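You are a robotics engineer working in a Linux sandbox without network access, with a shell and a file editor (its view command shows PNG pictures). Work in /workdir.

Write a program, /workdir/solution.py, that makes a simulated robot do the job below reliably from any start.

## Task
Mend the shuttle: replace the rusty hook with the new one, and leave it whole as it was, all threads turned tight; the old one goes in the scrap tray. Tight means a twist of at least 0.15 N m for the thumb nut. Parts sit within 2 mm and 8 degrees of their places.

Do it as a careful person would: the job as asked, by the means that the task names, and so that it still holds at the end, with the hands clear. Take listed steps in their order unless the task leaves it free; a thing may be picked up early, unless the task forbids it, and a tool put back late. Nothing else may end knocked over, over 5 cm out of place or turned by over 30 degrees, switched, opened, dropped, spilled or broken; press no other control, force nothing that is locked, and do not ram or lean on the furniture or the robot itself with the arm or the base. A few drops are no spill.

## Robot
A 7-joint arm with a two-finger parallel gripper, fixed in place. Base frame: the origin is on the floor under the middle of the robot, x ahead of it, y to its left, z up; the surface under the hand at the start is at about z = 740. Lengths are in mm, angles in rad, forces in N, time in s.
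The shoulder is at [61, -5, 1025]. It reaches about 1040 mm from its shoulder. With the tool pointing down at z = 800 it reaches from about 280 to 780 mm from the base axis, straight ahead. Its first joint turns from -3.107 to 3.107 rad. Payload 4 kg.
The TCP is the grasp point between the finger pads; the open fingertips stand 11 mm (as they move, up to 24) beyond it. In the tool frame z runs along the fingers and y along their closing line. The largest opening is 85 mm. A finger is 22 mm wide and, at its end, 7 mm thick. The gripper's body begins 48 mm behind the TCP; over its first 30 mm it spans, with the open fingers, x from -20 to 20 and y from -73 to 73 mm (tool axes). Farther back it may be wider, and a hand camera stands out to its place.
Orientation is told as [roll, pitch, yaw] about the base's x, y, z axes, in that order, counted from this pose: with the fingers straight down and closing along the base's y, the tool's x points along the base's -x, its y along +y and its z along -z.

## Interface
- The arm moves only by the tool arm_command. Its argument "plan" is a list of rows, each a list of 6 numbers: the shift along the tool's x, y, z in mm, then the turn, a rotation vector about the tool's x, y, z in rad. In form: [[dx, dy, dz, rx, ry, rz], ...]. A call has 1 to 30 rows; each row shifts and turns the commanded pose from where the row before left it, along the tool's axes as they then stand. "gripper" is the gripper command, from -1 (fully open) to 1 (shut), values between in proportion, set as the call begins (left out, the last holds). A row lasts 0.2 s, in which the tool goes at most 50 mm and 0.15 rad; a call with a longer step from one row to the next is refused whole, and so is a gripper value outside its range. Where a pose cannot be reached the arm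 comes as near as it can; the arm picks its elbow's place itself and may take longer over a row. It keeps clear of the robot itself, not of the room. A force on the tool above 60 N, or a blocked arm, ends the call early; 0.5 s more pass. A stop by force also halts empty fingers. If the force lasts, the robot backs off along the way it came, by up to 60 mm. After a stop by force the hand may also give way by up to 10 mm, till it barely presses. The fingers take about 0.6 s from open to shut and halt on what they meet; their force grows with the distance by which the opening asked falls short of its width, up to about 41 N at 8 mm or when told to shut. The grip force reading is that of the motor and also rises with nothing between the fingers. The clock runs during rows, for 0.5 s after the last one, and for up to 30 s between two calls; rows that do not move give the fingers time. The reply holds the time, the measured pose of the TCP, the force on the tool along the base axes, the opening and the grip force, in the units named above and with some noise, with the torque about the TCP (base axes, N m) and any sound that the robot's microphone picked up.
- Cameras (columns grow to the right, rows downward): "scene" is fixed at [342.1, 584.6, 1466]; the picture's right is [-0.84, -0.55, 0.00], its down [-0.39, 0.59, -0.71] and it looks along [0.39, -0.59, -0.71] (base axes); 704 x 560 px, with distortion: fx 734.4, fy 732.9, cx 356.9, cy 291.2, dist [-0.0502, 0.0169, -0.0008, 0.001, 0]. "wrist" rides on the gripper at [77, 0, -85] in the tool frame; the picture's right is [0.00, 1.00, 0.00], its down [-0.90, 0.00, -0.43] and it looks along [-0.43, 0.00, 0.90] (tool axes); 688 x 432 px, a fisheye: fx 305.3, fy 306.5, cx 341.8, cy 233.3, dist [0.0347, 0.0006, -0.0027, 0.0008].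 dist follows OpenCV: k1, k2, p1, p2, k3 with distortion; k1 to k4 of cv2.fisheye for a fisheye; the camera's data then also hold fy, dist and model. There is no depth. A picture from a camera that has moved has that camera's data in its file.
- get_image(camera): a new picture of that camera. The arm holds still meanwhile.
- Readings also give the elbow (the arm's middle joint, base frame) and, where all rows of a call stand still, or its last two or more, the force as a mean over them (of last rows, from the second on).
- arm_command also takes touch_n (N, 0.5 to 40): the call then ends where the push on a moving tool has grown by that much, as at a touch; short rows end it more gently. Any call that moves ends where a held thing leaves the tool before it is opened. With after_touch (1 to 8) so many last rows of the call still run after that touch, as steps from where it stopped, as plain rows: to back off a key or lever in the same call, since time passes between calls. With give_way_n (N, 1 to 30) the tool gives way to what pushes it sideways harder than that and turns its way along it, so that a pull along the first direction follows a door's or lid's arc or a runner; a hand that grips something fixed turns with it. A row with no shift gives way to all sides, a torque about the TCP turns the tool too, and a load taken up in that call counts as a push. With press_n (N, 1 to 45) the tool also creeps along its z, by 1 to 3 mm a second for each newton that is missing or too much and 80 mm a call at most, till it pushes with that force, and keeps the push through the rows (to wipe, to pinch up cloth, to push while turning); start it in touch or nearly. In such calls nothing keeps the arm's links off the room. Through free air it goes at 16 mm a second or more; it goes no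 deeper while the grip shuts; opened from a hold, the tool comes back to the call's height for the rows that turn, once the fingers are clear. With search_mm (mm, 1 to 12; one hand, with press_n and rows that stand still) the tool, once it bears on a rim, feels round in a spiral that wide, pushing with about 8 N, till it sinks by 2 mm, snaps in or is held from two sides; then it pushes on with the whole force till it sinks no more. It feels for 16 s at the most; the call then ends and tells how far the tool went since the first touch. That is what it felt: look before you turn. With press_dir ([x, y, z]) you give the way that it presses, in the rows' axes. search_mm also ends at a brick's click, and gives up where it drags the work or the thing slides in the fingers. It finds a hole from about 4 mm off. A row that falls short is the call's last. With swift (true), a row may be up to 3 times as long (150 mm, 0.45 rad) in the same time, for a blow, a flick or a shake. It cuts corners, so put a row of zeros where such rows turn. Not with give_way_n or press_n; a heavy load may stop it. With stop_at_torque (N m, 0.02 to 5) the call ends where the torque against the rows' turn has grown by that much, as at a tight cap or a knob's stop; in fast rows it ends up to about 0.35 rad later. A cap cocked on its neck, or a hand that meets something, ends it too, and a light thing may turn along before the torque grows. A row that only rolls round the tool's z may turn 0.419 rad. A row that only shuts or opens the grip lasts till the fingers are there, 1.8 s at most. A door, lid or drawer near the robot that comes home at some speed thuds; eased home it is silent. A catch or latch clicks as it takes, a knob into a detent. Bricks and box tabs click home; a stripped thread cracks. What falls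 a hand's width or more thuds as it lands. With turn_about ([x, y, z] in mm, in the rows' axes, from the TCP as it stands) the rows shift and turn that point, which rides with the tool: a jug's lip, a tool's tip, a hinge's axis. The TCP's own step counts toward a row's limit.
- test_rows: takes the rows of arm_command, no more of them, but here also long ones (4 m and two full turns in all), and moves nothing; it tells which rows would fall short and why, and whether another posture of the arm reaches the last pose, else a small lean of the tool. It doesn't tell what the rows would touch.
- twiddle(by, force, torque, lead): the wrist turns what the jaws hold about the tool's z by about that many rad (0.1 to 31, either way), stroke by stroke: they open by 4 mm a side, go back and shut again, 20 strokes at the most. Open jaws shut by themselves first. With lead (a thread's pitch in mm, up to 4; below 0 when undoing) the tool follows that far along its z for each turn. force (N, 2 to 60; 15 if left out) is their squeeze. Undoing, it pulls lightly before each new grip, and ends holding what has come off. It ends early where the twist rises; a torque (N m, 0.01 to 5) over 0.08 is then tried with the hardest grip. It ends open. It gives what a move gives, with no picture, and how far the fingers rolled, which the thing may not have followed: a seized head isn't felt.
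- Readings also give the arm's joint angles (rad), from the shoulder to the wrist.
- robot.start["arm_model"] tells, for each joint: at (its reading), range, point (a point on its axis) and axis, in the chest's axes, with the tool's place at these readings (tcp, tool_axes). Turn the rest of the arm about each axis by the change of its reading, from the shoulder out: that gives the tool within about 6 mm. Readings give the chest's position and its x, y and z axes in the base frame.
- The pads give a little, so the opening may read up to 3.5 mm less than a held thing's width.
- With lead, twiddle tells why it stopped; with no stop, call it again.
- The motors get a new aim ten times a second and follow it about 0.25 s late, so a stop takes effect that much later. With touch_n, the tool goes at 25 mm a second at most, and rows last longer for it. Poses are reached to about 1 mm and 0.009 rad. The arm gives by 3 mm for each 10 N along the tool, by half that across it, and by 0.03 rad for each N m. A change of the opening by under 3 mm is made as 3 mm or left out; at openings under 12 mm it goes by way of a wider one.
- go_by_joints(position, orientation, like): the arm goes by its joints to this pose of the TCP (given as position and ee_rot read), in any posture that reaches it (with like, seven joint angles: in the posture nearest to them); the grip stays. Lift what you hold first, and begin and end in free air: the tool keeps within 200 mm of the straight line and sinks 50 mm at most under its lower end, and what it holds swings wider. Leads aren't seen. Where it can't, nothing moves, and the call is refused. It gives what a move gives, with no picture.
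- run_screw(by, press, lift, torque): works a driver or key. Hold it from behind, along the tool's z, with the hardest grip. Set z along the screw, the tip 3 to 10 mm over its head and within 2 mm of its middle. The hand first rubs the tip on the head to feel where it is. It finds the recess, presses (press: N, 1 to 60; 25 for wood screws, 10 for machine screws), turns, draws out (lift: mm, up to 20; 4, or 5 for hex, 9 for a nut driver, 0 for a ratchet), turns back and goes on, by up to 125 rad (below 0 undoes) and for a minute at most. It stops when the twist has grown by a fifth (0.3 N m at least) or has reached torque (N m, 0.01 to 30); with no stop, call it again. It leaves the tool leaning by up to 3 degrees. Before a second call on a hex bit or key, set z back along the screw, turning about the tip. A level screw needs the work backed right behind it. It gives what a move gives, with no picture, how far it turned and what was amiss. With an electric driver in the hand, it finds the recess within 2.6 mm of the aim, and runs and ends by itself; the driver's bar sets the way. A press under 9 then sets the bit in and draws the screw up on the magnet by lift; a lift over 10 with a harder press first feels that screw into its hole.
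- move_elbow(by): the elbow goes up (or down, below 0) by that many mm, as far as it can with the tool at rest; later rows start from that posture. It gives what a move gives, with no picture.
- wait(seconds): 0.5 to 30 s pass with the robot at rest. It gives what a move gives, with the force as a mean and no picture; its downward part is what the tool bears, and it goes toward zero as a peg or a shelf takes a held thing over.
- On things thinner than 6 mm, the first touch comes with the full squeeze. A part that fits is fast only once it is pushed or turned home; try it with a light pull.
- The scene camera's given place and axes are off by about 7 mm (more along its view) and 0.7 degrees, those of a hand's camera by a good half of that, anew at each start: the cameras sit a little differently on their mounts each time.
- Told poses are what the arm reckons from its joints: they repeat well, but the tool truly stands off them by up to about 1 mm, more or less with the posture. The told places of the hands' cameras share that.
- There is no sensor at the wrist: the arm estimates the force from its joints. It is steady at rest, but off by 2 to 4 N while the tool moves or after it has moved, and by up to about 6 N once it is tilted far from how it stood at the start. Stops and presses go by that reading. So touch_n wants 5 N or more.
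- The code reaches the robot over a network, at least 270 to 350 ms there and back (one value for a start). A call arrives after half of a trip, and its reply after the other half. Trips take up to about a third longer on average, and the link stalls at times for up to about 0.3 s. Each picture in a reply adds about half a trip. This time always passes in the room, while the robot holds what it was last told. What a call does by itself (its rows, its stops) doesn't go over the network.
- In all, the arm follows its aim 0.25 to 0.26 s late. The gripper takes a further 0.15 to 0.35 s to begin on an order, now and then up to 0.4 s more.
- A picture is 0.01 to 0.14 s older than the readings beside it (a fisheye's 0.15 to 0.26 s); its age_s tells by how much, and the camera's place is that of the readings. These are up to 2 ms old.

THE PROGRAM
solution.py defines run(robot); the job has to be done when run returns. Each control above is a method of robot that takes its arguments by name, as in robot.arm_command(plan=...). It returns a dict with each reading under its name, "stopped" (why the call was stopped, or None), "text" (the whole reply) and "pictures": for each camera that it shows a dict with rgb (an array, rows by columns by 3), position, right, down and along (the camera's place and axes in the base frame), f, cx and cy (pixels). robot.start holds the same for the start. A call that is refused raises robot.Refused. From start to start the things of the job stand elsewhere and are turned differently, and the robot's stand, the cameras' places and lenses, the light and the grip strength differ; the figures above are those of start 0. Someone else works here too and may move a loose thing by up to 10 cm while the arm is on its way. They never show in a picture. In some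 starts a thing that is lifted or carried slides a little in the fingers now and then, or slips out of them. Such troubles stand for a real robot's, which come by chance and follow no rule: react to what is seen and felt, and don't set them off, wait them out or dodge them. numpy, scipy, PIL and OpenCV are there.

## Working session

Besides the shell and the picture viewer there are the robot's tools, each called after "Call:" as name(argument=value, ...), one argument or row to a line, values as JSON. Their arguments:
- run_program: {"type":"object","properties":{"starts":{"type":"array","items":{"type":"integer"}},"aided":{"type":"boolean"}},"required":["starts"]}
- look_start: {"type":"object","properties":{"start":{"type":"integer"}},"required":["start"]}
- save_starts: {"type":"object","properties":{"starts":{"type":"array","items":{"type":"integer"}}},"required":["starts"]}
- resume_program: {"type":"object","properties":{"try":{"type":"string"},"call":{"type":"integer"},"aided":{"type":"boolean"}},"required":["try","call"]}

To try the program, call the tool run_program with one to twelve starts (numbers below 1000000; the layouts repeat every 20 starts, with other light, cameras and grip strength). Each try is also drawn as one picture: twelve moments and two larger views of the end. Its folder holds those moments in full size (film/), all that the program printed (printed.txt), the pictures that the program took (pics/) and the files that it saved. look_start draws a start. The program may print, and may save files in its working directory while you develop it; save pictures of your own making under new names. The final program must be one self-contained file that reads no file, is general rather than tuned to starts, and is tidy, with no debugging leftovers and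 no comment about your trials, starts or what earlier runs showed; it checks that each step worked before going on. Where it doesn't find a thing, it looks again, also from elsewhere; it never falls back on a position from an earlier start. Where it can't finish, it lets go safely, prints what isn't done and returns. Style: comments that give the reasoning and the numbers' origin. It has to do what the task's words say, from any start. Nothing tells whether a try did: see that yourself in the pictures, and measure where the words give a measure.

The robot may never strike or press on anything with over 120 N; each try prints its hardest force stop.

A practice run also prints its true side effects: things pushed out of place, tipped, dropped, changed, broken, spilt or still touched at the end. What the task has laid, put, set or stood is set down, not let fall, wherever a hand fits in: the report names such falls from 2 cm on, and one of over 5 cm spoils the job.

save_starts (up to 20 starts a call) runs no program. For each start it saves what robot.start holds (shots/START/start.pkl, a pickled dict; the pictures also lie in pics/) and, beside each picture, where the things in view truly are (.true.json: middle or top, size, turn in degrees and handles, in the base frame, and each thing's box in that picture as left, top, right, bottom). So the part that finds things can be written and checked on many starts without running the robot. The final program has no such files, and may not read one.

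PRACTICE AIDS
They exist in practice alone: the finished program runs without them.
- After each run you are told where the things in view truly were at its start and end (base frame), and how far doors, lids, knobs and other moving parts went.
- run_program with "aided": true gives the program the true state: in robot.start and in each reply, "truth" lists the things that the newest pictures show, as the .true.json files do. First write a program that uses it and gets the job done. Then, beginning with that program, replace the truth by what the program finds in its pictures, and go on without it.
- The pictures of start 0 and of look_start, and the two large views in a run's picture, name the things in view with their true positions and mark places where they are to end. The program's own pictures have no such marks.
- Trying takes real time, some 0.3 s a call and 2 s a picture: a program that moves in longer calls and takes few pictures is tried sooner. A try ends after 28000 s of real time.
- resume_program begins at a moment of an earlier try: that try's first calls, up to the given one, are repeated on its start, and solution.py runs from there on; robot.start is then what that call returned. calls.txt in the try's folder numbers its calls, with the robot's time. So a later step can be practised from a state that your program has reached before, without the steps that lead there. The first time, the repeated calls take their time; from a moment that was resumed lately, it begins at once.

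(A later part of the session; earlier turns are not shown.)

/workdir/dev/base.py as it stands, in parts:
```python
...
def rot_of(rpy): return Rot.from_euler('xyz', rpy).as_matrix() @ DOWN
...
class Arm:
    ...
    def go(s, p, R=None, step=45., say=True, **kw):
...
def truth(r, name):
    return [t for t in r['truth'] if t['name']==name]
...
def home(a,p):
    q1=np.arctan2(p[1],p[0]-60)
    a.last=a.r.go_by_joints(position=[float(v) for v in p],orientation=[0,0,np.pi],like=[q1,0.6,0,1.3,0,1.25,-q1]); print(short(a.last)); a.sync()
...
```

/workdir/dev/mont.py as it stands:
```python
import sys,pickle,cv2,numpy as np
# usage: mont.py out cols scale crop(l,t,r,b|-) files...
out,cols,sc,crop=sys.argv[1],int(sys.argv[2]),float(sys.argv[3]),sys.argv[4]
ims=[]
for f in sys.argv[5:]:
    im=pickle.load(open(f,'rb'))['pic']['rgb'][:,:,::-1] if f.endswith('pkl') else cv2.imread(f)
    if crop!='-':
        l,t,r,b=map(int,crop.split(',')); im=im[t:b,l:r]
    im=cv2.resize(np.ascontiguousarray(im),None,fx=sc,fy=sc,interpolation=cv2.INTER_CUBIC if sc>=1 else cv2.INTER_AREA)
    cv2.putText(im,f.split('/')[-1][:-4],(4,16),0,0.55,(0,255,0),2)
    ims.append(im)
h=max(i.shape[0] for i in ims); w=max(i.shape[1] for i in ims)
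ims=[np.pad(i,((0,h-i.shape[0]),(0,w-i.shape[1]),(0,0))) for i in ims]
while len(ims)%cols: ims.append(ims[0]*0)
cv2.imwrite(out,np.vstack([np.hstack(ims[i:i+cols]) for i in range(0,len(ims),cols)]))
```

```bash
cd /workdir; grep -v '^   T' runs/004_start1/printed.txt | sed 's/| joints allow.*//; s/| joint angles: \[[^]]*\]//' | cut -c1-330; R=runs/004_start1; python3 dev/mont.py pics/a.png 2 2.2 140,100,540,400 $R/p1.pkl $R/p2.pkl $R/p3.pkl $R/p4.pkl
```

```text
t: 7.6 | position: [607.8, -44.8, 950.3] | ee_rot: [0.005, 0.0, -3.14] | contact_force: [-1.3, 1.0, 2.5] | torque: [-0.13, 0.05, 0.01] | opening: 85.3 | grip_force: 0.1 
  settle 0 [0.3 0.4 0.3] 0.0034
  settle 1 [0.3 0.5 0.5] 0.002
  settle 2 [-0.2 -1.  -0.5] 0.003
CMD {'gripper': -1.0} t: 16.2 | position: [618.3, 75.9, 799.7] | ee_rot: [-0.003, 0.0, -3.14] | contact_force: [-0.2, -1.0, 2.3] | mean force: [-0.17, -0.97, 2.23] | torque: [0.06, -0.02, -0.04] | opening: 85.3 | grip_force: 0.2  
GO [618.  75. 750.] {'touch_n': 6} t: 19.4 | position: [617.3, 75.2, 780.1] | ee_rot: [-0.005, -0.002, -3.14] | contact_force: [-0.9, -0.2, 2.8] | torque: [0.0, -0.07, 0.06] | opening: 85.3 | grip_force: 0.1  
t: 20.8 | position: [617.6, 75.5, 780.2] | ee_rot: [-0.003, 0.0, -3.14] | contact_force: [-0.8, 0.1, 2.2] | mean force: [-0.84, -0.01, 2.33] | torque: [-0.03, -0.06, 0.06] | opening: 85.3 | grip_force: 0.3 
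GO [618.  75. 790.] {} t: 21.8 | position: [619.2, 75.1, 789.5] | ee_rot: [-0.002, 0.0, -3.14] | contact_force: [-1.0, -0.3, 1.3] | torque: [0.09, -0.08, -0.02] | opening: 85.3 | grip_force: 0.0  
CMD {'gripper': -0.3647058823529412} t: 23.8 | position: [618.7, 75.8, 789.7] | ee_rot: [0.002, 0.002, 3.141] | contact_force: [-1.9, -1.1, 1.9] | mean force: [-1.85, -0.93, 1.76] | torque: [0.24, -0.21, -0.03] | opening: 58.4 | grip_force: 0.1  
GO [618.  75. 750.] {'touch_n': 6} t: 26.8 | position: [619.3, 76.6, 774.5] | ee_rot: [0.009, 0.005, 3.14] | contact_force: [-0.5, 1.0, 1.2] | torque: [-0.09, 0.03, 0.05] | opening: 58.0 | grip_force: 0.0  
t: 28.1 | position: [619.1, 76.4, 775.0] | ee_rot: [0.002, 0.002, 3.14] | contact_force: [-0.5, 2.6, 0.9] | mean force: [-0.53, 2.11, 0.84] | torque: [-0.07, 0.01, -0.01] | opening: 57.5 | grip_force: 0.2 
GO [618.  75. 790.] {} t: 29.1 | position: [617.8, 73.8, 790.1] | ee_rot: [0.0, 0.002, 3.14] | contact_force: [-0.8, 0.5, 0.7] | torque: [0.03, -0.04, -0.02] | opening: 58.0 | grip_force: 0.0  
CMD {'gripper': 0.4117647058823529} t: 31.2 | position: [617.3, 73.8, 789.9] | ee_rot: [0.0, 0.002, 3.14] | contact_force: [-0.8, 0.3, 0.6] | mean force: [-0.75, 0.3, 0.59] | torque: [0.08, -0.03, -0.01] | opening: 25.2 | grip_force: 0.2  
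GO [618.  75. 750.] {'touch_n': 6} t: 33.9 | position: [617.1, 73.8, 777.3] | ee_rot: [0.0, 0.0, 3.14] | contact_force: [-2.2, 0.1, 1.5] | torque: [-0.11, -0.23, 0.0] | opening: 25.2 | grip_force: 0.0  
t: 35.2 | position: [617.3, 73.8, 777.3] | ee_rot: [0.0, 0.0, 3.14] | contact_force: [-2.1, 0.1, 1.1] | mean force: [-2.06, 0.09, 1.23] | torque: [-0.12, -0.26, 0.01] | opening: 25.2 | grip_force: 0.0 
GO [618.  75. 790.] {} t: 36.2 | position: [618.6, 75.2, 789.7] | ee_rot: [0.0, 0.0, 3.14] | contact_force: [-1.6, 0.1, 0.9] | torque: [-0.09, -0.13, -0.1] | opening: 25.2 | grip_force: 0.1  
CMD {'gripper': 0.8823529411764706} t: 38.3 | position: [617.8, 75.1, 789.7] | ee_rot: [0.0, 0.002, 3.14] | contact_force: [-1.4, 0.0, 1.3] | mean force: [-1.38, 0.03, 1.14] | torque: [-0.07, -0.1, -0.07] | opening: 4.4 | grip_force: 0.1  
GO [618.  75. 750.] {'touch_n': 6} t: 41.0 | position: [618.3, 75.2, 777.5] | ee_rot: [0.0, 0.002, 3.14] | contact_force: [-1.0, -0.5, 2.0] | torque: [-0.04, -0.03, 0.02] | opening: 4.0 | grip_force: 1.6  
t: 42.4 | position: [618.3, 75.3, 777.5] | ee_rot: [0.0, 0.002, 3.14] | contact_force: [-1.0, -0.5, 1.5] | mean force: [-1.02, -0.52, 1.77] | torque: [-0.04, -0.06, 0.0] | opening: 4.4 | grip_force: 0.0 
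GO [618.  75. 790.] {} t: 43.4 | position: [617.8, 74.4, 790.0] | ee_rot: [0.0, 0.002, 3.14] | contact_force: [-1.3, 0.7, -0.8] | torque: [-0.15, -0.02, 0.02] | opening: 4.4 | grip_force: 0.1  
CMD {'gripper': 0.05882352941176472} t: 45.6 | position: [618.4, 74.6, 789.8] | ee_rot: [0.0, 0.002, 3.14] | contact_force: [-1.6, 0.5, -0.4] | mean force: [-1.51, 0.49, -0.4] | torque: [-0.14, -0.09, 0.04] | opening: 40.3 | grip_force: 0.0  
GO [618.  75. 860.] {} t: 46.9 | position: [618.1, 74.8, 859.6] | ee_rot: [0.0, 0.002, 3.14] | contact_force: [-1.1, 0.9, 1.6] | torque: [-0.14, -0.09, 0.03] | opening: 40.3 | grip_force: 0.0  
  settle 0 [0.4 0.2 0.3] 0.0039
  settle 1 [ 0.3 -0.1  0.4] 0.0072
  settle 2 [-0.4 -0.1  0.2] 0.0016
t: 52.7 | position: [607.4, -45.2, 850.0] | ee_rot: [0.0, 0.002, 3.14] | contact_force: [0.0, -1.8, 1.1] | mean force: [0.01, -1.83, 1.07] | torque: [0.4, 0.1, -0.04] | opening: 40.3 | grip_force: 0.0 
t: 54.0 | position: [607.4, -45.2, 850.0] | ee_rot: [0.0, 0.002, 3.14] | contact_force: [0.0, -1.9, 1.1] | mean force: [0.0, -1.83, 1.08] | torque: [0.41, 0.11, -0.04] | opening: 40.3 | grip_force: 0.1 
t: 55.4 | position: [607.4, -45.2, 850.0] | ee_rot: [0.0, 0.002, 3.14] | contact_force: [0.0, -1.9, 1.1] | mean force: [0.0, -1.83, 1.1] | torque: [0.41, 0.11, -0.04] | opening: 40.3 | grip_force: 0.1 
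  settle 0 [0.7 0.5 0.1] 0.0069
  settle 1 [-0.6  0.  -0.5] 0.0026
  settle 2 [ 0.1 -0.1 -0.6] 0.0016
CMD {'gripper': 0.5294117647058824} t: 62.0 | position: [608.2, -44.8, 817.2] | ee_rot: [0.004, -0.007, 3.14] | contact_force: [-0.2, -0.5, 1.8] | mean force: [-0.41, -0.5, 1.66] | torque: [0.08, 0.04, 0.04] | opening: 24.4 | grip_force: 11.8  
GO [608. -45. 822.] {} t: 64.5 | position: [608.8, -45.1, 822.5] | ee_rot: [0.004, -0.005, 3.14] | contact_force: [-0.4, -0.9, 0.2] | torque: [0.09, 0.0, -0.01] | opening: 24.4 | grip_force: 12.0  
GO [608. -45. 850.] {} t: 66.5 | position: [608.2, -44.8, 851.0] | ee_rot: [0.004, -0.005, 3.14] | contact_force: [-0.7, 0.2, 0.8] | torque: [-0.06, -0.13, -0.12] | opening: 24.4 | grip_force: 11.8  
GO [608.  -5. 850.] {} t: 68.2 | position: [608.0, -4.8, 851.1] | ee_rot: [0.003, -0.007, 3.14] | contact_force: [-0.8, -0.3, 0.8] | torque: [0.06, -0.06, 0.03] | opening: 24.4 | grip_force: 11.6  
```

View /workdir/pics/a.png

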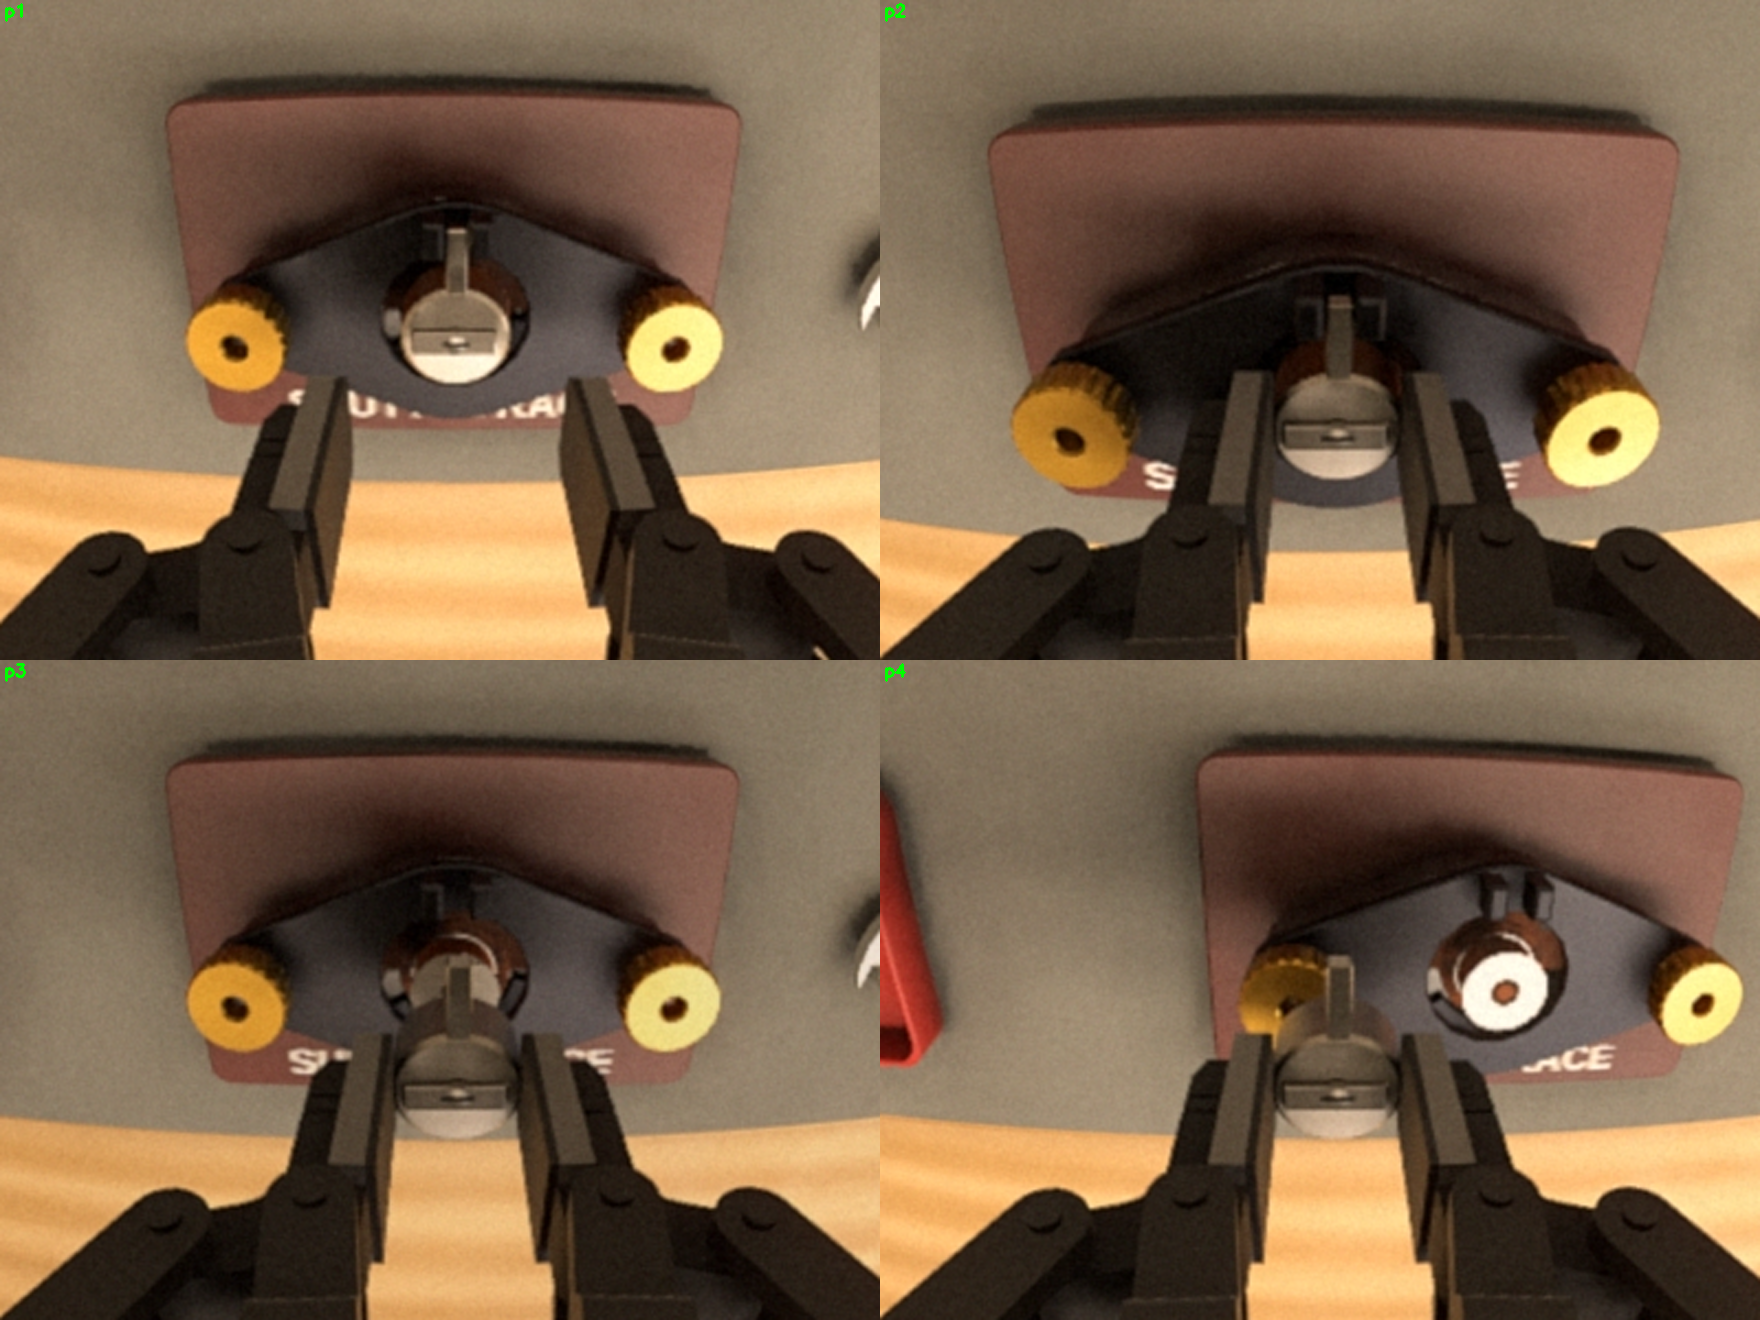

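```bash
cd /workdir; cat dev/base.py > solution.py; cat >> solution.py <<'EOF'
def err(a,r):
    p=np.array(r['position']); R=rot_of(r['ee_rot'])
    return f"{r['t']:.1f} {np.round(p-a.p,1)} {np.round(Rot.from_matrix(R@a.R.T).as_rotvec()*1000)}"
def run(robot):
    a = Arm(robot)
    c = np.array(truth(robot.start,'race cover')[0]['centre'])
    home(a,[c[0],c[1],950])
    print({k:v for k,v in a.last.items() if k not in ('truth','text')})
    rng=np.random.default_rng(0)
    for i in range(14):
        p=[c[0]+rng.uniform(-80,80),c[1]+rng.uniform(-80,80),900]
        a.go(p,Y,say=False); s=err(a,a.last)
        p[2]-=40
        a.go(p,Y,step=[40,10,2][i%3],say=False); print('step',[40,10,2][i%3],s,'->',err(a,a.last))
        for k in range(3):
            r=robot.arm_command(plan=[[0]*6]*3); print('    zero',err(a,r))
        r=robot.wait(seconds=3); print('    wait',err(a,r))
    print('small steps')
    for ax in range(3):
      for i in range(10):
        p=a.p.copy(); p[ax]+=0.3 if i<5 else -0.3
        a.go(p,Y,say=False); print(ax,np.round(p,1),a.last['position'],err(a,a.last))
EOF
```

```text
(no output)
```

Call:
run_program(
  starts=[1],
  aided=true,
)

```text
start 1: the program ran to its end; ended at 208 s after 115 calls; force stops 0; side effects: none; picture: runs/005_start1/film.png
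truly, at the start (base frame, mm): new hook middle [604.0, -195.0, 770.0], turned -90.0 degrees; race cover middle [608.0, -45.0, 792.0], turned -90.0 degrees; bobbin holder middle [615.0, -45.0, 793.0], turned -90.0 degrees; thumb nut middle [608.0, 5.0, 797.0], turned -90.0 degrees; thumb nut middle [608.0, -95.0, 797.0], turned -90.0 degrees; rusty hook middle [612.0, -45.0, 788.0], turned -90.0 degrees; scrap top [610.0, 180.0, 757.0], turned -90.0 degrees; shuttle race middle [608.0, -45.0, 776.0], turned -90.0 degrees; shuttle repair board middle [670.0, -45.0, 750.0], turned -90.0 degrees; scrap tray middle [610.0, 180.0, 764.0], turned -90.0 degrees
truly, at the end (base frame, mm): new hook middle [604.0, -195.0, 770.0], turned -90.0 degrees; race cover middle [608.0, -45.0, 792.0], turned -90.0 degrees; bobbin holder middle [615.0, -45.0, 793.0], turned -90.0 degrees; thumb nut middle [608.0, 5.0, 797.0], turned -90.0 degrees; thumb nut middle [608.0, -95.0, 797.0], turned -90.0 degrees; rusty hook middle [612.0, -45.0, 788.0], turned -90.0 degrees; scrap top [610.0, 180.0, 757.0], turned -90.0 degrees; shuttle repair board middle [670.0, -45.0, 750.0], turned -90.0 degrees; shuttle race middle [608.0, -45.0, 776.0], turned -90.0 degrees; scrap tray middle [610.0, 180.0, 764.0], turned -90.0 degrees; shuttle leaflet middle [936.0, -64.0, 873.0], turned -89.0 degrees
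[ 5. -2. -2.]
    zero 173.1 [ 0.2 -0.2 -0.1] [ 5. -2. -2.]
    wait 176.9 [ 0.2 -0.2 -0.1] [ 5. -2. -2.]
small steps
0 [687.9  31.9 860. ] [687.8, 31.7, 859.9] 177.9 [-0.1 -0.2 -0.1] [ 5. -2. -2.]
0 [688.2  31.9 860. ] [688.6, 32.3, 860.1] 178.9 [0.4 0.4 0.1] [ 5. -2. -2.]
0 [688.5  31.9 860. ] [688.5, 32.2, 860.0] 180.0 [0.  0.3 0. ] [ 5. -2. -2.]
0 [688.8  31.9 860. ] [688.5, 32.2, 860.0] 181.0 [-0.3  0.3  0. ] [ 5. -2. -2.]
0 [689.1  31.9 860. ] [690.1, 31.6, 860.1] 182.0 [ 1.  -0.3  0.1] [ 5. -2. -2.]
0 [688.8  31.9 860. ] [689.3, 32.0, 860.3] 183.1 [0.5 0.1 0.3] [ 5. -2. -2.]
0 [688.5  31.9 860. ] [689.1, 32.0, 859.5] 184.1 [ 0.6  0.1 -0.5] [ 5. -2. -2.]
0 [688.2  31.9 860. ] [689.1, 32.0, 859.6] 185.1 [ 0.9  0.1 -0.4] [ 5. -2. -2.]
0 [687.9  31.9 860. ] [688.0, 31.4, 859.2] 186.2 [ 0.1 -0.5 -0.8] [ 5. -0. -2.]
0 [687.6  31.9 860. ] [687.6, 32.1, 859.7] 187.3 [ 0.   0.2 -0.3] [ 5. -2. -2.]
1 [687.6  32.2 860. ] [687.7, 32.0, 859.9] 188.3 [ 0.1 -0.2 -0.1] [ 5. -2. -2.]
1 [687.6  32.5 860. ] [687.7, 32.0, 859.8] 189.3 [ 0.1 -0.5 -0.2] [ 5. -2. -2.]
1 [687.6  32.8 860. ] [687.7, 32.0, 859.8] 190.3 [ 0.1 -0.8 -0.2] [ 5. -2. -2.]
1 [687.6  33.1 860. ] [688.3, 33.7, 859.7] 191.4 [ 0.7  0.6 -0.3] [ 5. -2. -2.]
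1 [687.6  33.4 860. ] [688.2, 33.5, 859.5] 192.4 [ 0.6  0.1 -0.5] [ 5. -2. -2.]
1 [687.6  33.1 860. ] [688.2, 33.5, 859.6] 193.4 [ 0.6  0.4 -0.4] [ 5. -2. -2.]
1 [687.6  32.8 860. ] [688.2, 33.6, 859.5] 194.5 [ 0.6  0.8 -0.5] [ 5. -2. -2.]
1 [687.6  32.5 860. ] [687.6, 31.8, 859.4] 195.5 [ 0.  -0.7 -0.6] [ 5. -2. -2.]
1 [687.6  32.2 860. ] [687.7, 32.0, 859.6] 196.5 [ 0.1 -0.2 -0.4] [ 5. -2. -2.]
1 [687.6  31.9 860. ] [687.7, 32.0, 859.5] 197.6 [ 0.1  0.1 -0.5] [ 5. -2. -2.]
2 [687.6  31.9 860.3] [687.7, 32.0, 859.6] 198.6 [ 0.1  0.1 -0.7] [ 5. -2. -2.]
2 [687.6  31.9 860.6] [687.9, 32.0, 860.8] 199.6 [0.3 0.1 0.2] [ 5. -2. -2.]
2 [687.6  31.9 860.9] [687.8, 32.0, 860.8] 200.7 [ 0.2  0.1 -0.1] [ 5. -2. -2.]
2 [687.6  31.9 861.2] [687.8, 32.0, 860.7] 201.7 [ 0.2  0.1 -0.5] [ 5. -2. -2.]
2 [687.6  31.9 861.5] [687.5, 32.0, 861.7] 202.7 [-0.1  0.1  0.2] [ 5. -2. -2.]
2 [687.6  31.9 861.2] [687.8, 32.0, 860.9] 203.8 [ 0.2  0.1 -0.3] [ 5. -2. -2.]
2 [687.6  31.9 860.9] [687.8, 32.0, 860.9] 204.8 [0.2 0.1 0. ] [ 5. -2. -2.]
2 [687.6  31.9 860.6] [687.8, 32.0, 861.0] 205.8 [0.2 0.1 0.4] [ 5. -2. -2.]
2 [687.6  31.9 860.3] [687.7, 32.0, 859.9] 206.8 [ 0.1  0.1 -0.4] [ 5. -2. -2.]
2 [687.6  31.9 860. ] [687.7, 32.0, 859.7] 207.8 [ 0.1  0.1 -0.3] [ 5. -2. -2.]
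```

```bash
cd /workdir; cat runs/005_start1/printed.txt | cut -c1-600
```

```text
t: 7.6 | position: [607.8, -44.8, 950.3] | ee_rot: [0.005, 0.0, -3.14] | contact_force: [-1.3, 1.0, 2.5] | torque: [-0.13, 0.05, 0.01] | opening: 85.3 | grip_force: 0.1 | joint angles: [-0.08, 0.642, 0.002, 1.258, 0.003, 1.241, 0.082]
{'stopped': None, 't': 7.6, 'position': [607.8, -44.8, 950.3], 'ee_rot': [0.005, 0.0, -3.14], 'contact_force': [-1.3, 1.0, 2.5], 'torque': [-0.13, 0.05, 0.01], 'opening': 85.3, 'grip_force': 0.1, 'joint angles': [-0.08, 0.642, 0.002, 1.258, 0.003, 1.241, 0.082], 'elbow': [310.9, -25.8, 1362.0], 'chest position': [0.1, -0.0, 1024.9], 'chest axes': [[1.0, 0.0, 0.0], [0.0, 1.0, 0.0], [0.0, 0.0, 1.0]], 'pictures': {}}
step 40 8.9 [ 0.3  0.  -0.3] [ 7. -0. -2.] -> 10.1 [-0.2  0.2 -1. ] [ 5. -0. -2.]
    zero 11.5 [-0.   0.2 -0.6] [ 5. -2. -2.]
    zero 12.9 [-0.   0.2 -0.7] [ 5. -2. -2.]
    zero 14.3 [-0.   0.2 -0.6] [ 5. -2. -2.]
    wait 18.2 [-0.   0.2 -0.7] [ 5. -2. -2.]
step 10 19.8 [-0.6  0.3 -0.6] [ 5. -4. -2.] -> 21.4 [-0.4  0.5 -1.2] [ 5. -0. -2.]
    zero 22.8 [-0.3  0.5 -0.8] [ 5. -1. -2.]
    zero 24.2 [-0.3  0.5 -0.9] [ 5. -1. -2.]
    zero 25.7 [-0.3  0.5 -0.8] [ 5. -1. -2.]
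    wait 29.5 [-0.3  0.5 -0.8] [ 5. -1. -2.]
step 2 32.1 [ 0.6 -0.9  0.3] [ 5. -1. -2.] -> 37.6 [0.2 0.4 0.3] [ 5. -1. -2.]
    zero 39.1 [0.2 0.6 0.7] [ 5. -1. -2.]
    zero 40.5 [0.2 0.6 0.7] [ 5. -1. -2.]
    zero 42.0 [0.2 0.6 0.7] [ 5. -1. -2.]
    wait 45.8 [0.2 0.6 0.7] [ 5. -1. -2.]
step 40 47.2 [ 0.2 -0.2 -0.1] [ 7. -2. -2.] -> 48.4 [0.1 0.8 0.5] [ 5. -1. -2.]
    zero 49.8 [0.1 0.8 0.6] [ 5. -1. -2.]
    zero 51.2 [0.1 0.7 0.5] [ 5. -1. -2.]
    zero 52.6 [0.1 0.7 0.5] [ 5. -1. -2.]
    wait 56.5 [0.1 0.7 0.5] [ 5. -1. -2.]
step 10 57.7 [-0.2  0.2 -0.4] [ 3. -1. -2.] -> 59.3 [ 0.3 -0.   0.1] [ 5. -0. -2.]
    zero 60.8 [ 0.3 -0.   0. ] [ 5. -1. -2.]
    zero 62.2 [ 0.2 -0.   0. ] [ 5. -1. -2.]
    zero 63.6 [ 0.2 -0.   0. ] [ 5. -1. -2.]
    wait 67.4 [ 0.3 -0.   0. ] [ 5. -1. -2.]
step 2 69.1 [ 0.2  0.6 -0.9] [ 9. -0. -0.] -> 73.9 [ 0.3 -0.2 -1.4] [ 5. -2. -2.]
    zero 75.3 [ 0.3 -0.2 -0.8] [ 5. -2. -2.]
    zero 76.8 [ 0.2 -0.2 -0.8] [ 5. -2. -2.]
    zero 78.2 [ 0.2 -0.2 -0.8] [ 5. -2. -2.]
    wait 82.0 [ 0.2 -0.2 -0.8] [ 5. -2. -2.]
step 40 83.0 [-0.4  0.5 -0.9] [ 5. -2. -2.] -> 84.8 [ 0.4 -0.1  0.5] [ 5. -2. -2.]
    zero 87.0 [ 0.3  0.  -0.7] [ 5. -2. -2.]
    zero 88.5 [ 0.3  0.  -0.7] [ 5. -2. -2.]
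    zero 89.9 [ 0.3  0.  -0.7] [ 5. -2. -2.]
    wait 93.7 [ 0.3  0.  -0.7] [ 5. -2. -2.]
step 10 95.1 [ 0.6 -0.4 -0.7] [ 5. -2. -2.] -> 96.7 [-0.6  0.3 -0.8] [ 5. -2. -2.]
    zero 98.2 [-0.4  0.2 -0.8] [ 5. -2. -2.]
    zero 99.6 [-0.5  0.2 -0.8] [ 5. -2. -2.]
    zero 101.0 [-0.5  0.2 -0.8] [ 5. -2. -2.]
    wait 104.9 [-0.5  0.2 -0.8] [ 5. -2. -2.]
step 2 106.1 [0.3 0.2 0.4] [ 4. -2. -2.] -> 110.9 [ 0.6  0.1 -0.4] [ 5. -2. -2.]
    zero 112.4 [ 0.7  0.2 -0.2] [ 5. -2. -2.]
    zero 113.8 [ 0.6  0.1 -0.2] [ 5. -2. -2.]
    zero 115.2 [ 0.7  0.1 -0.2] [ 5. -2. -2.]
    wait 119.0 [ 0.7  0.1 -0.2] [ 5. -2. -2.]
step 40 120.6 [-0.4 -0.3 -0.5] [ 5. -3. -2.] -> 121.6 [0.3 0.1 0. ] [ 5. -2. -2.]
    zero 123.1 [-0.2  0.1 -0.3] [ 5. -2. -2.]
    zero 124.5 [-0.5 -0.  -0.4] [ 5. -2. -2.]
    zero 125.9 [-0.4 -0.  -0.4] [ 5. -2. -2.]
    wait 129.8 [-0.5 -0.  -0.4] [ 5. -2. -2.]
step 10 131.0 [-0.  -0.1 -0.6] [ 7. -3. -3.] -> 132.6 [-0.1  0.5 -1.2] [ 5. -0. -3.]
    zero 134.0 [-0.2  0.5 -0.9] [ 5. -2. -3.]
    zero 135.5 [-0.2  0.5 -0.9] [ 5. -2. -3.]
    zero 136.9 [-0.2  0.5 -0.9] [ 5. -2. -3.]
    wait 140.7 [-0.2  0.5 -0.9] [ 5. -2. -3.]
step 2 142.4 [ 0.   0.2 -1.1] [ 4.  2. -3.] -> 147.2 [ 0.2  0.  -0.4] [ 5. -2. -3.]
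    zero 148.6 [ 0.2  0.  -0.2] [ 5. -2. -3.]
    zero 150.1 [ 0.2  0.  -0.2] [ 5. -2. -3.]
    zero 151.5 [ 0.2  0.  -0.2] [ 5. -2. -3.]
    wait 155.3 [ 0.2  0.  -0.2] [ 5. -2. -3.]
step 40 156.6 [-0.2  0.3 -0.3] [ 7. -3. -1.] -> 157.6 [0.3 0.3 0.9] [ 5. -2. -2.]
    zero 159.0 [ 0.2  0.2 -0.4] [ 5. -2. -2.]
    zero 160.5 [ 0.2  0.2 -0.5] [ 5. -2. -2.]
    zero 161.9 [ 0.2  0.2 -0.4] [ 5. -2. -2.]
    wait 165.7 [ 0.2  0.2 -0.4] [ 5. -2. -2.]
step 10 167.2 [ 0.  -0.8 -0.3] [ 2. -0. -2.] -> 168.8 [ 0.6 -0.2 -0.3] [ 5. -2. -2.]
    zero 170.2 [ 0.3 -0.2 -0.1] [ 5. -2. -2.]
    zero 171.6 [ 0.2 -0.2 -0.1] [ 5. -2. -2.]
    zero 173.1 [ 0.2 -0.2 -0.1] [ 5. -2. -2.]
    wait 176.9 [ 0.2 -0.2 -0.1] [ 5. -2. -2.]
small steps
0 [687.9  31.9 860. ] [687.8, 31.7, 859.9] 177.9 [-0.1 -0.2 -0.1] [ 5. -2. -2.]
0 [688.2  31.9 860. ] [688.6, 32.3, 860.1] 178.9 [0.4 0.4 0.1] [ 5. -2. -2.]
0 [688.5  31.9 860. ] [688.5, 32.2, 860.0] 180.0 [0.  0.3 0. ] [ 5. -2. -2.]
0 [688.8  31.9 860. ] [688.5, 32.2, 860.0] 181.0 [-0.3  0.3  0. ] [ 5. -2. -2.]
0 [689.1  31.9 860. ] [690.1, 31.6, 860.1] 182.0 [ 1.  -0.3  0.1] [ 5. -2. -2.]
0 [688.8  31.9 860. ] [689.3, 32.0, 860.3] 183.1 [0.5 0.1 0.3] [ 5. -2. -2.]
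0 [688.5  31.9 860. ] [689.1, 32.0, 859.5] 184.1 [ 0.6  0.1 -0.5] [ 5. -2. -2.]
0 [688.2  31.9 860. ] [689.1, 32.0, 859.6] 185.1 [ 0.9  0.1 -0.4] [ 5. -2. -2.]
0 [687.9  31.9 860. ] [688.0, 31.4, 859.2] 186.2 [ 0.1 -0.5 -0.8] [ 5. -0. -2.]
0 [687.6  31.9 860. ] [687.6, 32.1, 859.7] 187.3 [ 0.   0.2 -0.3] [ 5. -2. -2.]
1 [687.6  32.2 860. ] [687.7, 32.0, 859.9] 188.3 [ 0.1 -0.2 -0.1] [ 5. -2. -2.]
1 [687.6  32.5 860. ] [687.7, 32.0, 859.8] 189.3 [ 0.1 -0.5 -0.2] [ 5. -2. -2.]
1 [687.6  32.8 860. ] [687.7, 32.0, 859.8] 190.3 [ 0.1 -0.8 -0.2] [ 5. -2. -2.]
1 [687.6  33.1 860. ] [688.3, 33.7, 859.7] 191.4 [ 0.7  0.6 -0.3] [ 5. -2. -2.]
1 [687.6  33.4 860. ] [688.2, 33.5, 859.5] 192.4 [ 0.6  0.1 -0.5] [ 5. -2. -2.]
1 [687.6  33.1 860. ] [688.2, 33.5, 859.6] 193.4 [ 0.6  0.4 -0.4] [ 5. -2. -2.]
1 [687.6  32.8 860. ] [688.2, 33.6, 859.5] 194.5 [ 0.6  0.8 -0.5] [ 5. -2. -2.]
1 [687.6  32.5 860. ] [687.6, 31.8, 859.4] 195.5 [ 0.  -0.7 -0.6] [ 5. -2. -2.]
1 [687.6  32.2 860. ] [687.7, 32.0, 859.6] 196.5 [ 0.1 -0.2 -0.4] [ 5. -2. -2.]
1 [687.6  31.9 860. ] [687.7, 32.0, 859.5] 197.6 [ 0.1  0.1 -0.5] [ 5. -2. -2.]
2 [687.6  31.9 860.3] [687.7, 32.0, 859.6] 198.6 [ 0.1  0.1 -0.7] [ 5. -2. -2.]
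2 [687.6  31.9 860.6] [687.9, 32.0, 860.8] 199.6 [0.3 0.1 0.2] [ 5. -2. -2.]
2 [687.6  31.9 860.9] [687.8, 32.0, 860.8] 200.7 [ 0.2  0.1 -0.1] [ 5. -2. -2.]
2 [687.6  31.9 861.2] [687.8, 32.0, 860.7] 201.7 [ 0.2  0.1 -0.5] [ 5. -2. -2.]
2 [687.6  31.9 861.5] [687.5, 32.0, 861.7] 202.7 [-0.1  0.1  0.2] [ 5. -2. -2.]
2 [687.6  31.9 861.2] [687.8, 32.0, 860.9] 203.8 [ 0.2  0.1 -0.3] [ 5. -2. -2.]
2 [687.6  31.9 860.9] [687.8, 32.0, 860.9] 204.8 [0.2 0.1 0. ] [ 5. -2. -2.]
2 [687.6  31.9 860.6] [687.8, 32.0, 861.0] 205.8 [0.2 0.1 0.4] [ 5. -2. -2.]
2 [687.6  31.9 860.3] [687.7, 32.0, 859.9] 206.8 [ 0.1  0.1 -0.4] [ 5. -2. -2.]
2 [687.6  31.9 860. ] [687.7, 32.0, 859.7] 207.8 [ 0.1  0.1 -0.3] [ 5. -2. -2.]
```

```bash
cd /workdir; grep touch_n runs/004_start1/printed.txt | sed 's/.*joints allow//' | cut -c1-400
cat > dev/base.py <<'EOF'
import numpy as np, cv2, pickle
from scipy.spatial.transform import Rotation as Rot
np.set_printoptions(suppress=True, precision=2, linewidth=200)
DOWN = np.diag([-1.0, 1.0, -1.0])
def rot_of(rpy): return Rot.from_euler('xyz', rpy).as_matrix() @ DOWN
def short(r): return ' | '.join(l for l in r['text'].split('\n') if not l.startswith(('chest','elbow','pictures','joint','mean force'))).replace('position','p').replace('contact_force','F').replace('ee_rot','r').replace('torque:','M:').replace('grip_force','gf').replace('opening:','w:')
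def G(w): return float(np.clip(1 - 2*w/85., -1, 1))
def ext(w): return 24.6 - (57.15-np.sqrt(57.15**2-(w/2-5)**2))*0.95
def YAW(y): return [0,0,np.pi+y]
Y=YAW(0)
class Arm:
    def __init__(s, robot):
        s.r = robot; s.last = robot.start; s.sync()
    def sync(s):
        s.p = np.array(s.last['position'], float); s.R = rot_of(s.last['ee_rot']); s.n=1
    def learn(s):
        s.n=min(s.n+1,8)
        s.p=s.p+(np.array(s.last['position'])-s.p)/s.n
        s.R=Rot.from_rotvec(Rot.from_matrix(rot_of(s.last['ee_rot'])@s.R.T).as_rotvec()/s.n).as_matrix()@s.R
    def rows(s, p, R, step=45., turn=0.14):
        p = np.array(p,float)
        rv = Rot.from_matrix(s.R.T @ R).as_rotvec()
        n = max(1, int(np.ceil(max(np.linalg.norm(p - s.p) / step, np.linalg.norm(rv) / turn))))
        out = []; Rc = s.R.copy(); dR = Rot.from_rotvec(rv / n).as_matrix()
        for i in range(n):
            out.append([*map(float, Rc.T @ (p - s.p) / n), *map(float, rv / n)]); Rc = Rc @ dR
        return out
    def go(s, p, R=None, step=40., say=True, free=True, **kw):
        R = s.want if R is None else (rot_of(R) if np.ndim(R)==1 else R)
        s.want=R
        rows = s.rows(p, R, step)
        for i in range(0, len(rows), 30):
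            s.last = s.r.arm_command(plan=rows[i:i+30], **kw)
            if s.last['stopped']: break
        if s.last['stopped'] or 'out of reach' in s.last['text'] or 'press_n' in kw: s.sync()
        else:
            s.p = np.array(p, float); s.R = R
            if free: s.learn()
        if say: print('GO', np.round(p,1), kw, s.last['stopped'], short(s.last))
        return s.last
    def cmd(s, **kw):
        s.last = s.r.arm_command(**kw); print('CMD', {k:v for k,v in kw.items() if k!='plan'}, s.last['stopped'], short(s.last))
        if s.last['stopped'] or 'press_n' in kw: s.sync()
        return s.last
    def grip(s, w, n=1):
        return s.cmd(plan=[[0]*6]*n, gripper=G(w))
    def tw(s, **kw):
        s.last=s.r.twiddle(**kw); print('TW',kw,s.last['stopped'],short(s.last),[k for k in s.last if k not in s.r.start]); s.sync(); return s.last
    def pic(s, name, cam='wrist'):
        r = s.r.get_image(camera=cam)
        p = r['pictures'][cam]
        pickle.dump({'pic':p,'r':{k:v for k,v in r.items() if k not in('pictures','scene','wrist')}}, open(f'{name}.pkl','wb'))
        return r
    def home(a,p):
        q1=np.arctan2(p[1],p[0]-60)
        a.last=a.r.go_by_joints(position=[float(v) for v in p],orientation=[0,0,np.pi],like=[q1,0.6,0,1.3,0,1.25,-q1]); print(short(a.last))
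        a.p=np.array(p,float); a.R=a.want=rot_of(Y); a.n=8
def truth(r, name):
    return [t for t in r['truth'] if t['name']==name]
def T(r,*names):
    for t in r.get('truth',[]):
        if t['name'] in names: print('   T',t['name'],t.get('centre'),t.get('size'),t.get('yaw'),t.get('tilt'),t.get('foot_top_z'))
EOF
cat dev/base.py > solution.py; cat >> solution.py <<'EOF'
def run(robot):
    a = Arm(robot)
    c = np.array(truth(robot.start,'race cover')[0]['centre']); x,y=c[:2]
    a.home([x,y,900])
    a.go([x,y,850],gripper=G(36)); a.go([x,y,816.5],step=10)
    a.grip(17); a.go([x,y,850],step=10)
    a.go([x-45,y+120,850]); a.go([x-45,y+120,792]); a.go([x-45,y+120,780],step=2,touch_n=6)
    a.grip(36); a.go([x-45,y+120,850]); T(a.pic('h1'),'bobbin holder')
    a.go([x,y+50,850]); a.go([x,y+50,817],step=10)
    a.tw(by=-6.3,force=30,torque=0.6,lead=-1.0); T(a.pic('n1'),'thumb nut','shuttle race')
    for i in range(3):
        r=a.tw(by=-20,force=15,lead=-1.0); T(a.pic(f'n{i+2}'),'thumb nut','shuttle race')
        if r['opening']<26: break
EOF
```

```text
 a turn about the tool's z of: [3.665, -3.84] | stopped in row 12: the force on the tool changed by as much as was asked; the commanded pose now lies on the row's line, as far along as the tool got
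 a turn about the tool's z of: [3.665, -3.84] | stopped in row 11: the force on the tool changed by as much as was asked; the commanded pose now lies on the row's line, as far along as the tool got
 a turn about the tool's z of: [3.665, -3.84] | stopped in row 9: the force on the tool changed by as much as was asked; the commanded pose now lies on the row's line, as far along as the tool got
 a turn about the tool's z of: [3.665, -3.84] | stopped in row 10: the force on the tool changed by as much as was asked; the commanded pose now lies on the row's line, as far along as the tool got
```

Call:
run_program(
  starts=[1],
  aided=true,
)

```text
start 1: the program ran to its end; ended at 230 s after 21 calls; force stops 0; side effects: sr nut1 is still touched; picture: runs/006_start1/film.png
truly, at the start (base frame, mm): new hook middle [604.0, -195.0, 770.0], turned -90.0 degrees; race cover middle [608.0, -45.0, 792.0], turned -90.0 degrees; bobbin holder middle [615.0, -45.0, 793.0], turned -90.0 degrees; thumb nut middle [608.0, 5.0, 797.0], turned -90.0 degrees; thumb nut middle [608.0, -95.0, 797.0], turned -90.0 degrees; rusty hook middle [612.0, -45.0, 788.0], turned -90.0 degrees; scrap top [610.0, 180.0, 757.0], turned -90.0 degrees; shuttle race middle [608.0, -45.0, 776.0], turned -90.0 degrees; shuttle repair board middle [670.0, -45.0, 750.0], turned -90.0 degrees; scrap tray middle [610.0, 180.0, 764.0], turned -90.0 degrees
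truly, at the end (base frame, mm): new hook middle [604.0, -195.0, 770.0], turned -90.0 degrees; shuttle bobbin middle [608.0, -45.0, 791.0], turned -90.0 degrees; race cover middle [608.0, -45.0, 792.0], turned -90.0 degrees; bobbin holder middle [570.0, 75.0, 761.0], turned -90.0 degrees; thumb nut middle [608.0, 5.0, 808.0], turned -83.0 degrees; thumb nut middle [608.0, -95.0, 797.0], turned -90.0 degrees; rusty hook middle [612.0, -45.0, 788.0], turned -90.0 degrees; scrap top [610.0, 180.0, 757.0], turned -90.0 degrees; shuttle race middle [608.0, -45.0, 776.0], turned -90.0 degrees; shuttle repair board middle [670.0, -45.0, 750.0], turned -90.0 degrees; scrap tray middle [610.0, 180.0, 764.0], turned -90.0 degrees; shuttle leaflet middle [936.0, -64.0, 873.0], turned -89.0 degrees
.3 | gf: 0.0
   T bobbin holder [570.0, 75.0, 761.0] [25.0, 38.0, 16.0] -90.0 0 [753.0, 769.0]
GO [608.   5. 850.] {} None t: 23.8 | p: [607.4, 4.8, 849.5] | r: [0.0, -0.003, 3.139] | F: [-0.4, 0.4, 0.7] | M: [-0.11, -0.01, -0.04] | w: 36.3 | gf: 0.1
GO [608.   5. 817.] {} None t: 25.4 | p: [607.6, 5.1, 816.6] | r: [0.002, -0.002, 3.139] | F: [-0.9, -0.4, 2.0] | M: [0.03, -0.11, 0.05] | w: 36.3 | gf: 0.0
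TW {'by': -6.3, 'force': 30, 'torque': 0.6, 'lead': -1.0} None t: 54.4 | p: [608.5, 4.9, 818.1] | r: [0.0, -0.005, 0.009] | F: [-1.0, -0.8, 0.9] | M: [0.04, -0.12, -0.09] | w: 35.9 | gf: 0.0 | fingers rolled: -6.301 | strokes: 3 ['mean force', 'fingers rolled', 'strokes']
   T thumb nut [608.0, 5.0, 798.0] [24.0, 24.0, 14.0] -90.0 0 [791.0, 805.0]
   T thumb nut [608.0, -95.0, 797.0] [24.0, 24.0, 14.0] -90.0 0 [790.0, 804.0]
   T shuttle race [608.0, -45.0, 776.0] [150.0, 100.0, 46.0] -90.0 0 [753.0, 799.0]
TW {'by': -20, 'force': 15, 'lead': -1.0} None t: 124.7 | p: [608.8, 4.8, 819.3] | r: [0.007, -0.007, 0.181] | F: [-3.2, 0.3, 1.0] | M: [-0.06, -0.4, 0.1] | w: 35.9 | gf: 0.1 | fingers rolled: -12.741 | strokes: 5 ['mean force', 'fingers rolled', 'strokes']
   T thumb nut [608.0, 5.0, 799.0] [24.0, 24.0, 14.0] -80.0 0 [792.0, 806.0]
   T thumb nut [608.0, -95.0, 797.0] [24.0, 24.0, 14.0] -90.0 0 [790.0, 804.0]
   T shuttle race [608.0, -45.0, 776.0] [150.0, 100.0, 46.0] -90.0 0 [753.0, 799.0]
TW {'by': -20, 'force': 15, 'lead': -1.0} None t: 194.2 | p: [607.4, 4.7, 820.7] | r: [0.002, 0.005, 0.19] | F: [-0.1, 0.9, 0.5] | M: [-0.07, -0.03, 0.09] | w: 35.7 | gf: 0.0 | fingers rolled: -12.566 | strokes: 5 ['mean force', 'fingers rolled', 'strokes']
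   T thumb nut [608.0, 5.0, 801.0] [24.0, 24.0, 14.0] -82.0 0 [794.0, 808.0]
   T thumb nut [608.0, -95.0, 797.0] [24.0, 24.0, 14.0] -90.0 0 [790.0, 804.0]
   T shuttle race [608.0, -45.0, 776.0] [150.0, 100.0, 46.0] -90.0 0 [753.0, 799.0]
TW {'by': -20, 'force': 15, 'lead': -1.0} it has come off its thread and is still held t: 228.9 | p: [607.5, 4.4, 827.3] | r: [0.005, 0.003, 0.187] | F: [-1.4, -0.6, -0.3] | M: [0.03, -0.32, -0.08] | w: 23.9 | gf: 29.2 | fingers rolled: -6.283 | strokes: 3 | stopped: it has come off its thread and is still held ['fingers rolled', 'strokes']
   T thumb nut [608.0, 5.0, 808.0] [24.0, 24.0, 14.0] -83.0 0 [801.0, 815.0]
   T thumb nut [608.0, -95.0, 797.0] [24.0, 24.0, 14.0] -90.0 0 [790.0, 804.0]
   T shuttle race [608.0, -45.0, 776.0] [150.0, 100.0, 46.0] -90.0 0 [753.0, 799.0]
```

```bash
cd /workdir; head -12 runs/006_start1/printed.txt | cut -c1-260; cat runs/006_start1/calls.txt | tail -12;  R=runs/006_start1; python3 dev/mont.py pics/a.png 2 2.2 140,100,540,400 $R/h1.pkl $R/n1.pkl $R/n3.pkl $R/n4.pkl
```

```text
t: 7.5 | p: [608.1, -45.0, 899.5] | r: [-0.002, 0.002, 3.14] | F: [-1.0, 1.3, 2.8] | M: [-0.17, 0.08, 0.01] | w: 85.3 | gf: 0.1
GO [608. -45. 850.] {'gripper': 0.15294117647058825} None t: 9.2 | p: [607.7, -44.6, 849.7] | r: [-0.002, 0.003, 3.142] | F: [-1.0, -0.9, 0.9] | M: [0.13, -0.25, 0.14] | w: 36.3 | gf: 0.0
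GO [608.  -45.  816.5] {} None t: 10.9 | p: [608.1, -44.6, 816.3] | r: [-0.002, 0.002, 3.142] | F: [-1.8, -0.2, 1.1] | M: [0.02, -0.23, 0.1] | w: 36.3 | gf: 0.0
CMD {'gripper': 0.6} None t: 12.3 | p: [607.9, -44.7, 816.1] | r: [-0.002, 0.002, 3.142] | F: [-1.8, -0.3, 1.2] | M: [0.01, -0.22, 0.1] | w: 24.4 | gf: 22.8
GO [608. -45. 850.] {} None t: 13.9 | p: [608.0, -45.0, 850.3] | r: [-0.002, 0.002, 3.142] | F: [-1.8, 0.7, 0.6] | M: [-0.22, -0.28, 0.1] | w: 24.4 | gf: 23.3
GO [563.  75. 850.] {} None t: 15.5 | p: [562.9, 74.1, 849.9] | r: [0.0, 0.002, 3.14] | F: [0.2, -1.0, 1.0] | M: [0.18, 0.15, 0.11] | w: 24.4 | gf: 23.1
GO [563.  75. 792.] {} None t: 16.8 | p: [563.3, 75.0, 792.3] | r: [-0.002, 0.002, 3.142] | F: [-0.3, -0.6, 1.1] | M: [0.11, -0.09, 0.05] | w: 24.4 | gf: 23.5
GO [563.  75. 780.] {'touch_n': 6} stopped in row 7: the force on the tool changed by as much as was asked; the commanded pose now lies on the row's line, as far along as the tool got t: 19.2 | p: [563.3, 75.1, 783.9] | r: [-0.002, 0.0, 3.142] | F: [-0.4, 0.7,
CMD {'gripper': 0.15294117647058825} None t: 20.6 | p: [563.3, 75.1, 783.9] | r: [-0.002, 0.0, 3.142] | F: [-0.2, 0.7, 1.2] | M: [-0.11, 0.02, 0.14] | w: 36.3 | gf: 0.1
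GO [563.  75. 850.] {} None t: 21.8 | p: [563.3, 75.0, 850.9] | r: [0.002, 0.0, 3.142] | F: [-0.7, 0.6, 1.2] | M: [-0.02, -0.04, -0.05] | w: 36.3 | gf: 0.0
   T bobbin holder [570.0, 75.0, 761.0] [25.0, 38.0, 16.0] -90.0 0 [753.0, 769.0]
GO [608.   5. 850.] {} None t: 23.8 | p: [607.4, 4.8, 849.5] | r: [0.0, -0.003, 3.139] | F: [-0.4, 0.4, 0.7] | M: [-0.11, -0.01, -0.04] | w: 36.3 | gf: 0.1
10 21.8 s arm_command
11 22.2 s get_image
12 23.8 s arm_command
13 25.4 s arm_command
14 54.4 s twiddle
15 54.7 s get_image
16 124.7 s twiddle
17 125.1 s get_image
18 194.2 s twiddle
19 194.5 s get_image
20 228.9 s twiddle
21 229.3 s get_image
```

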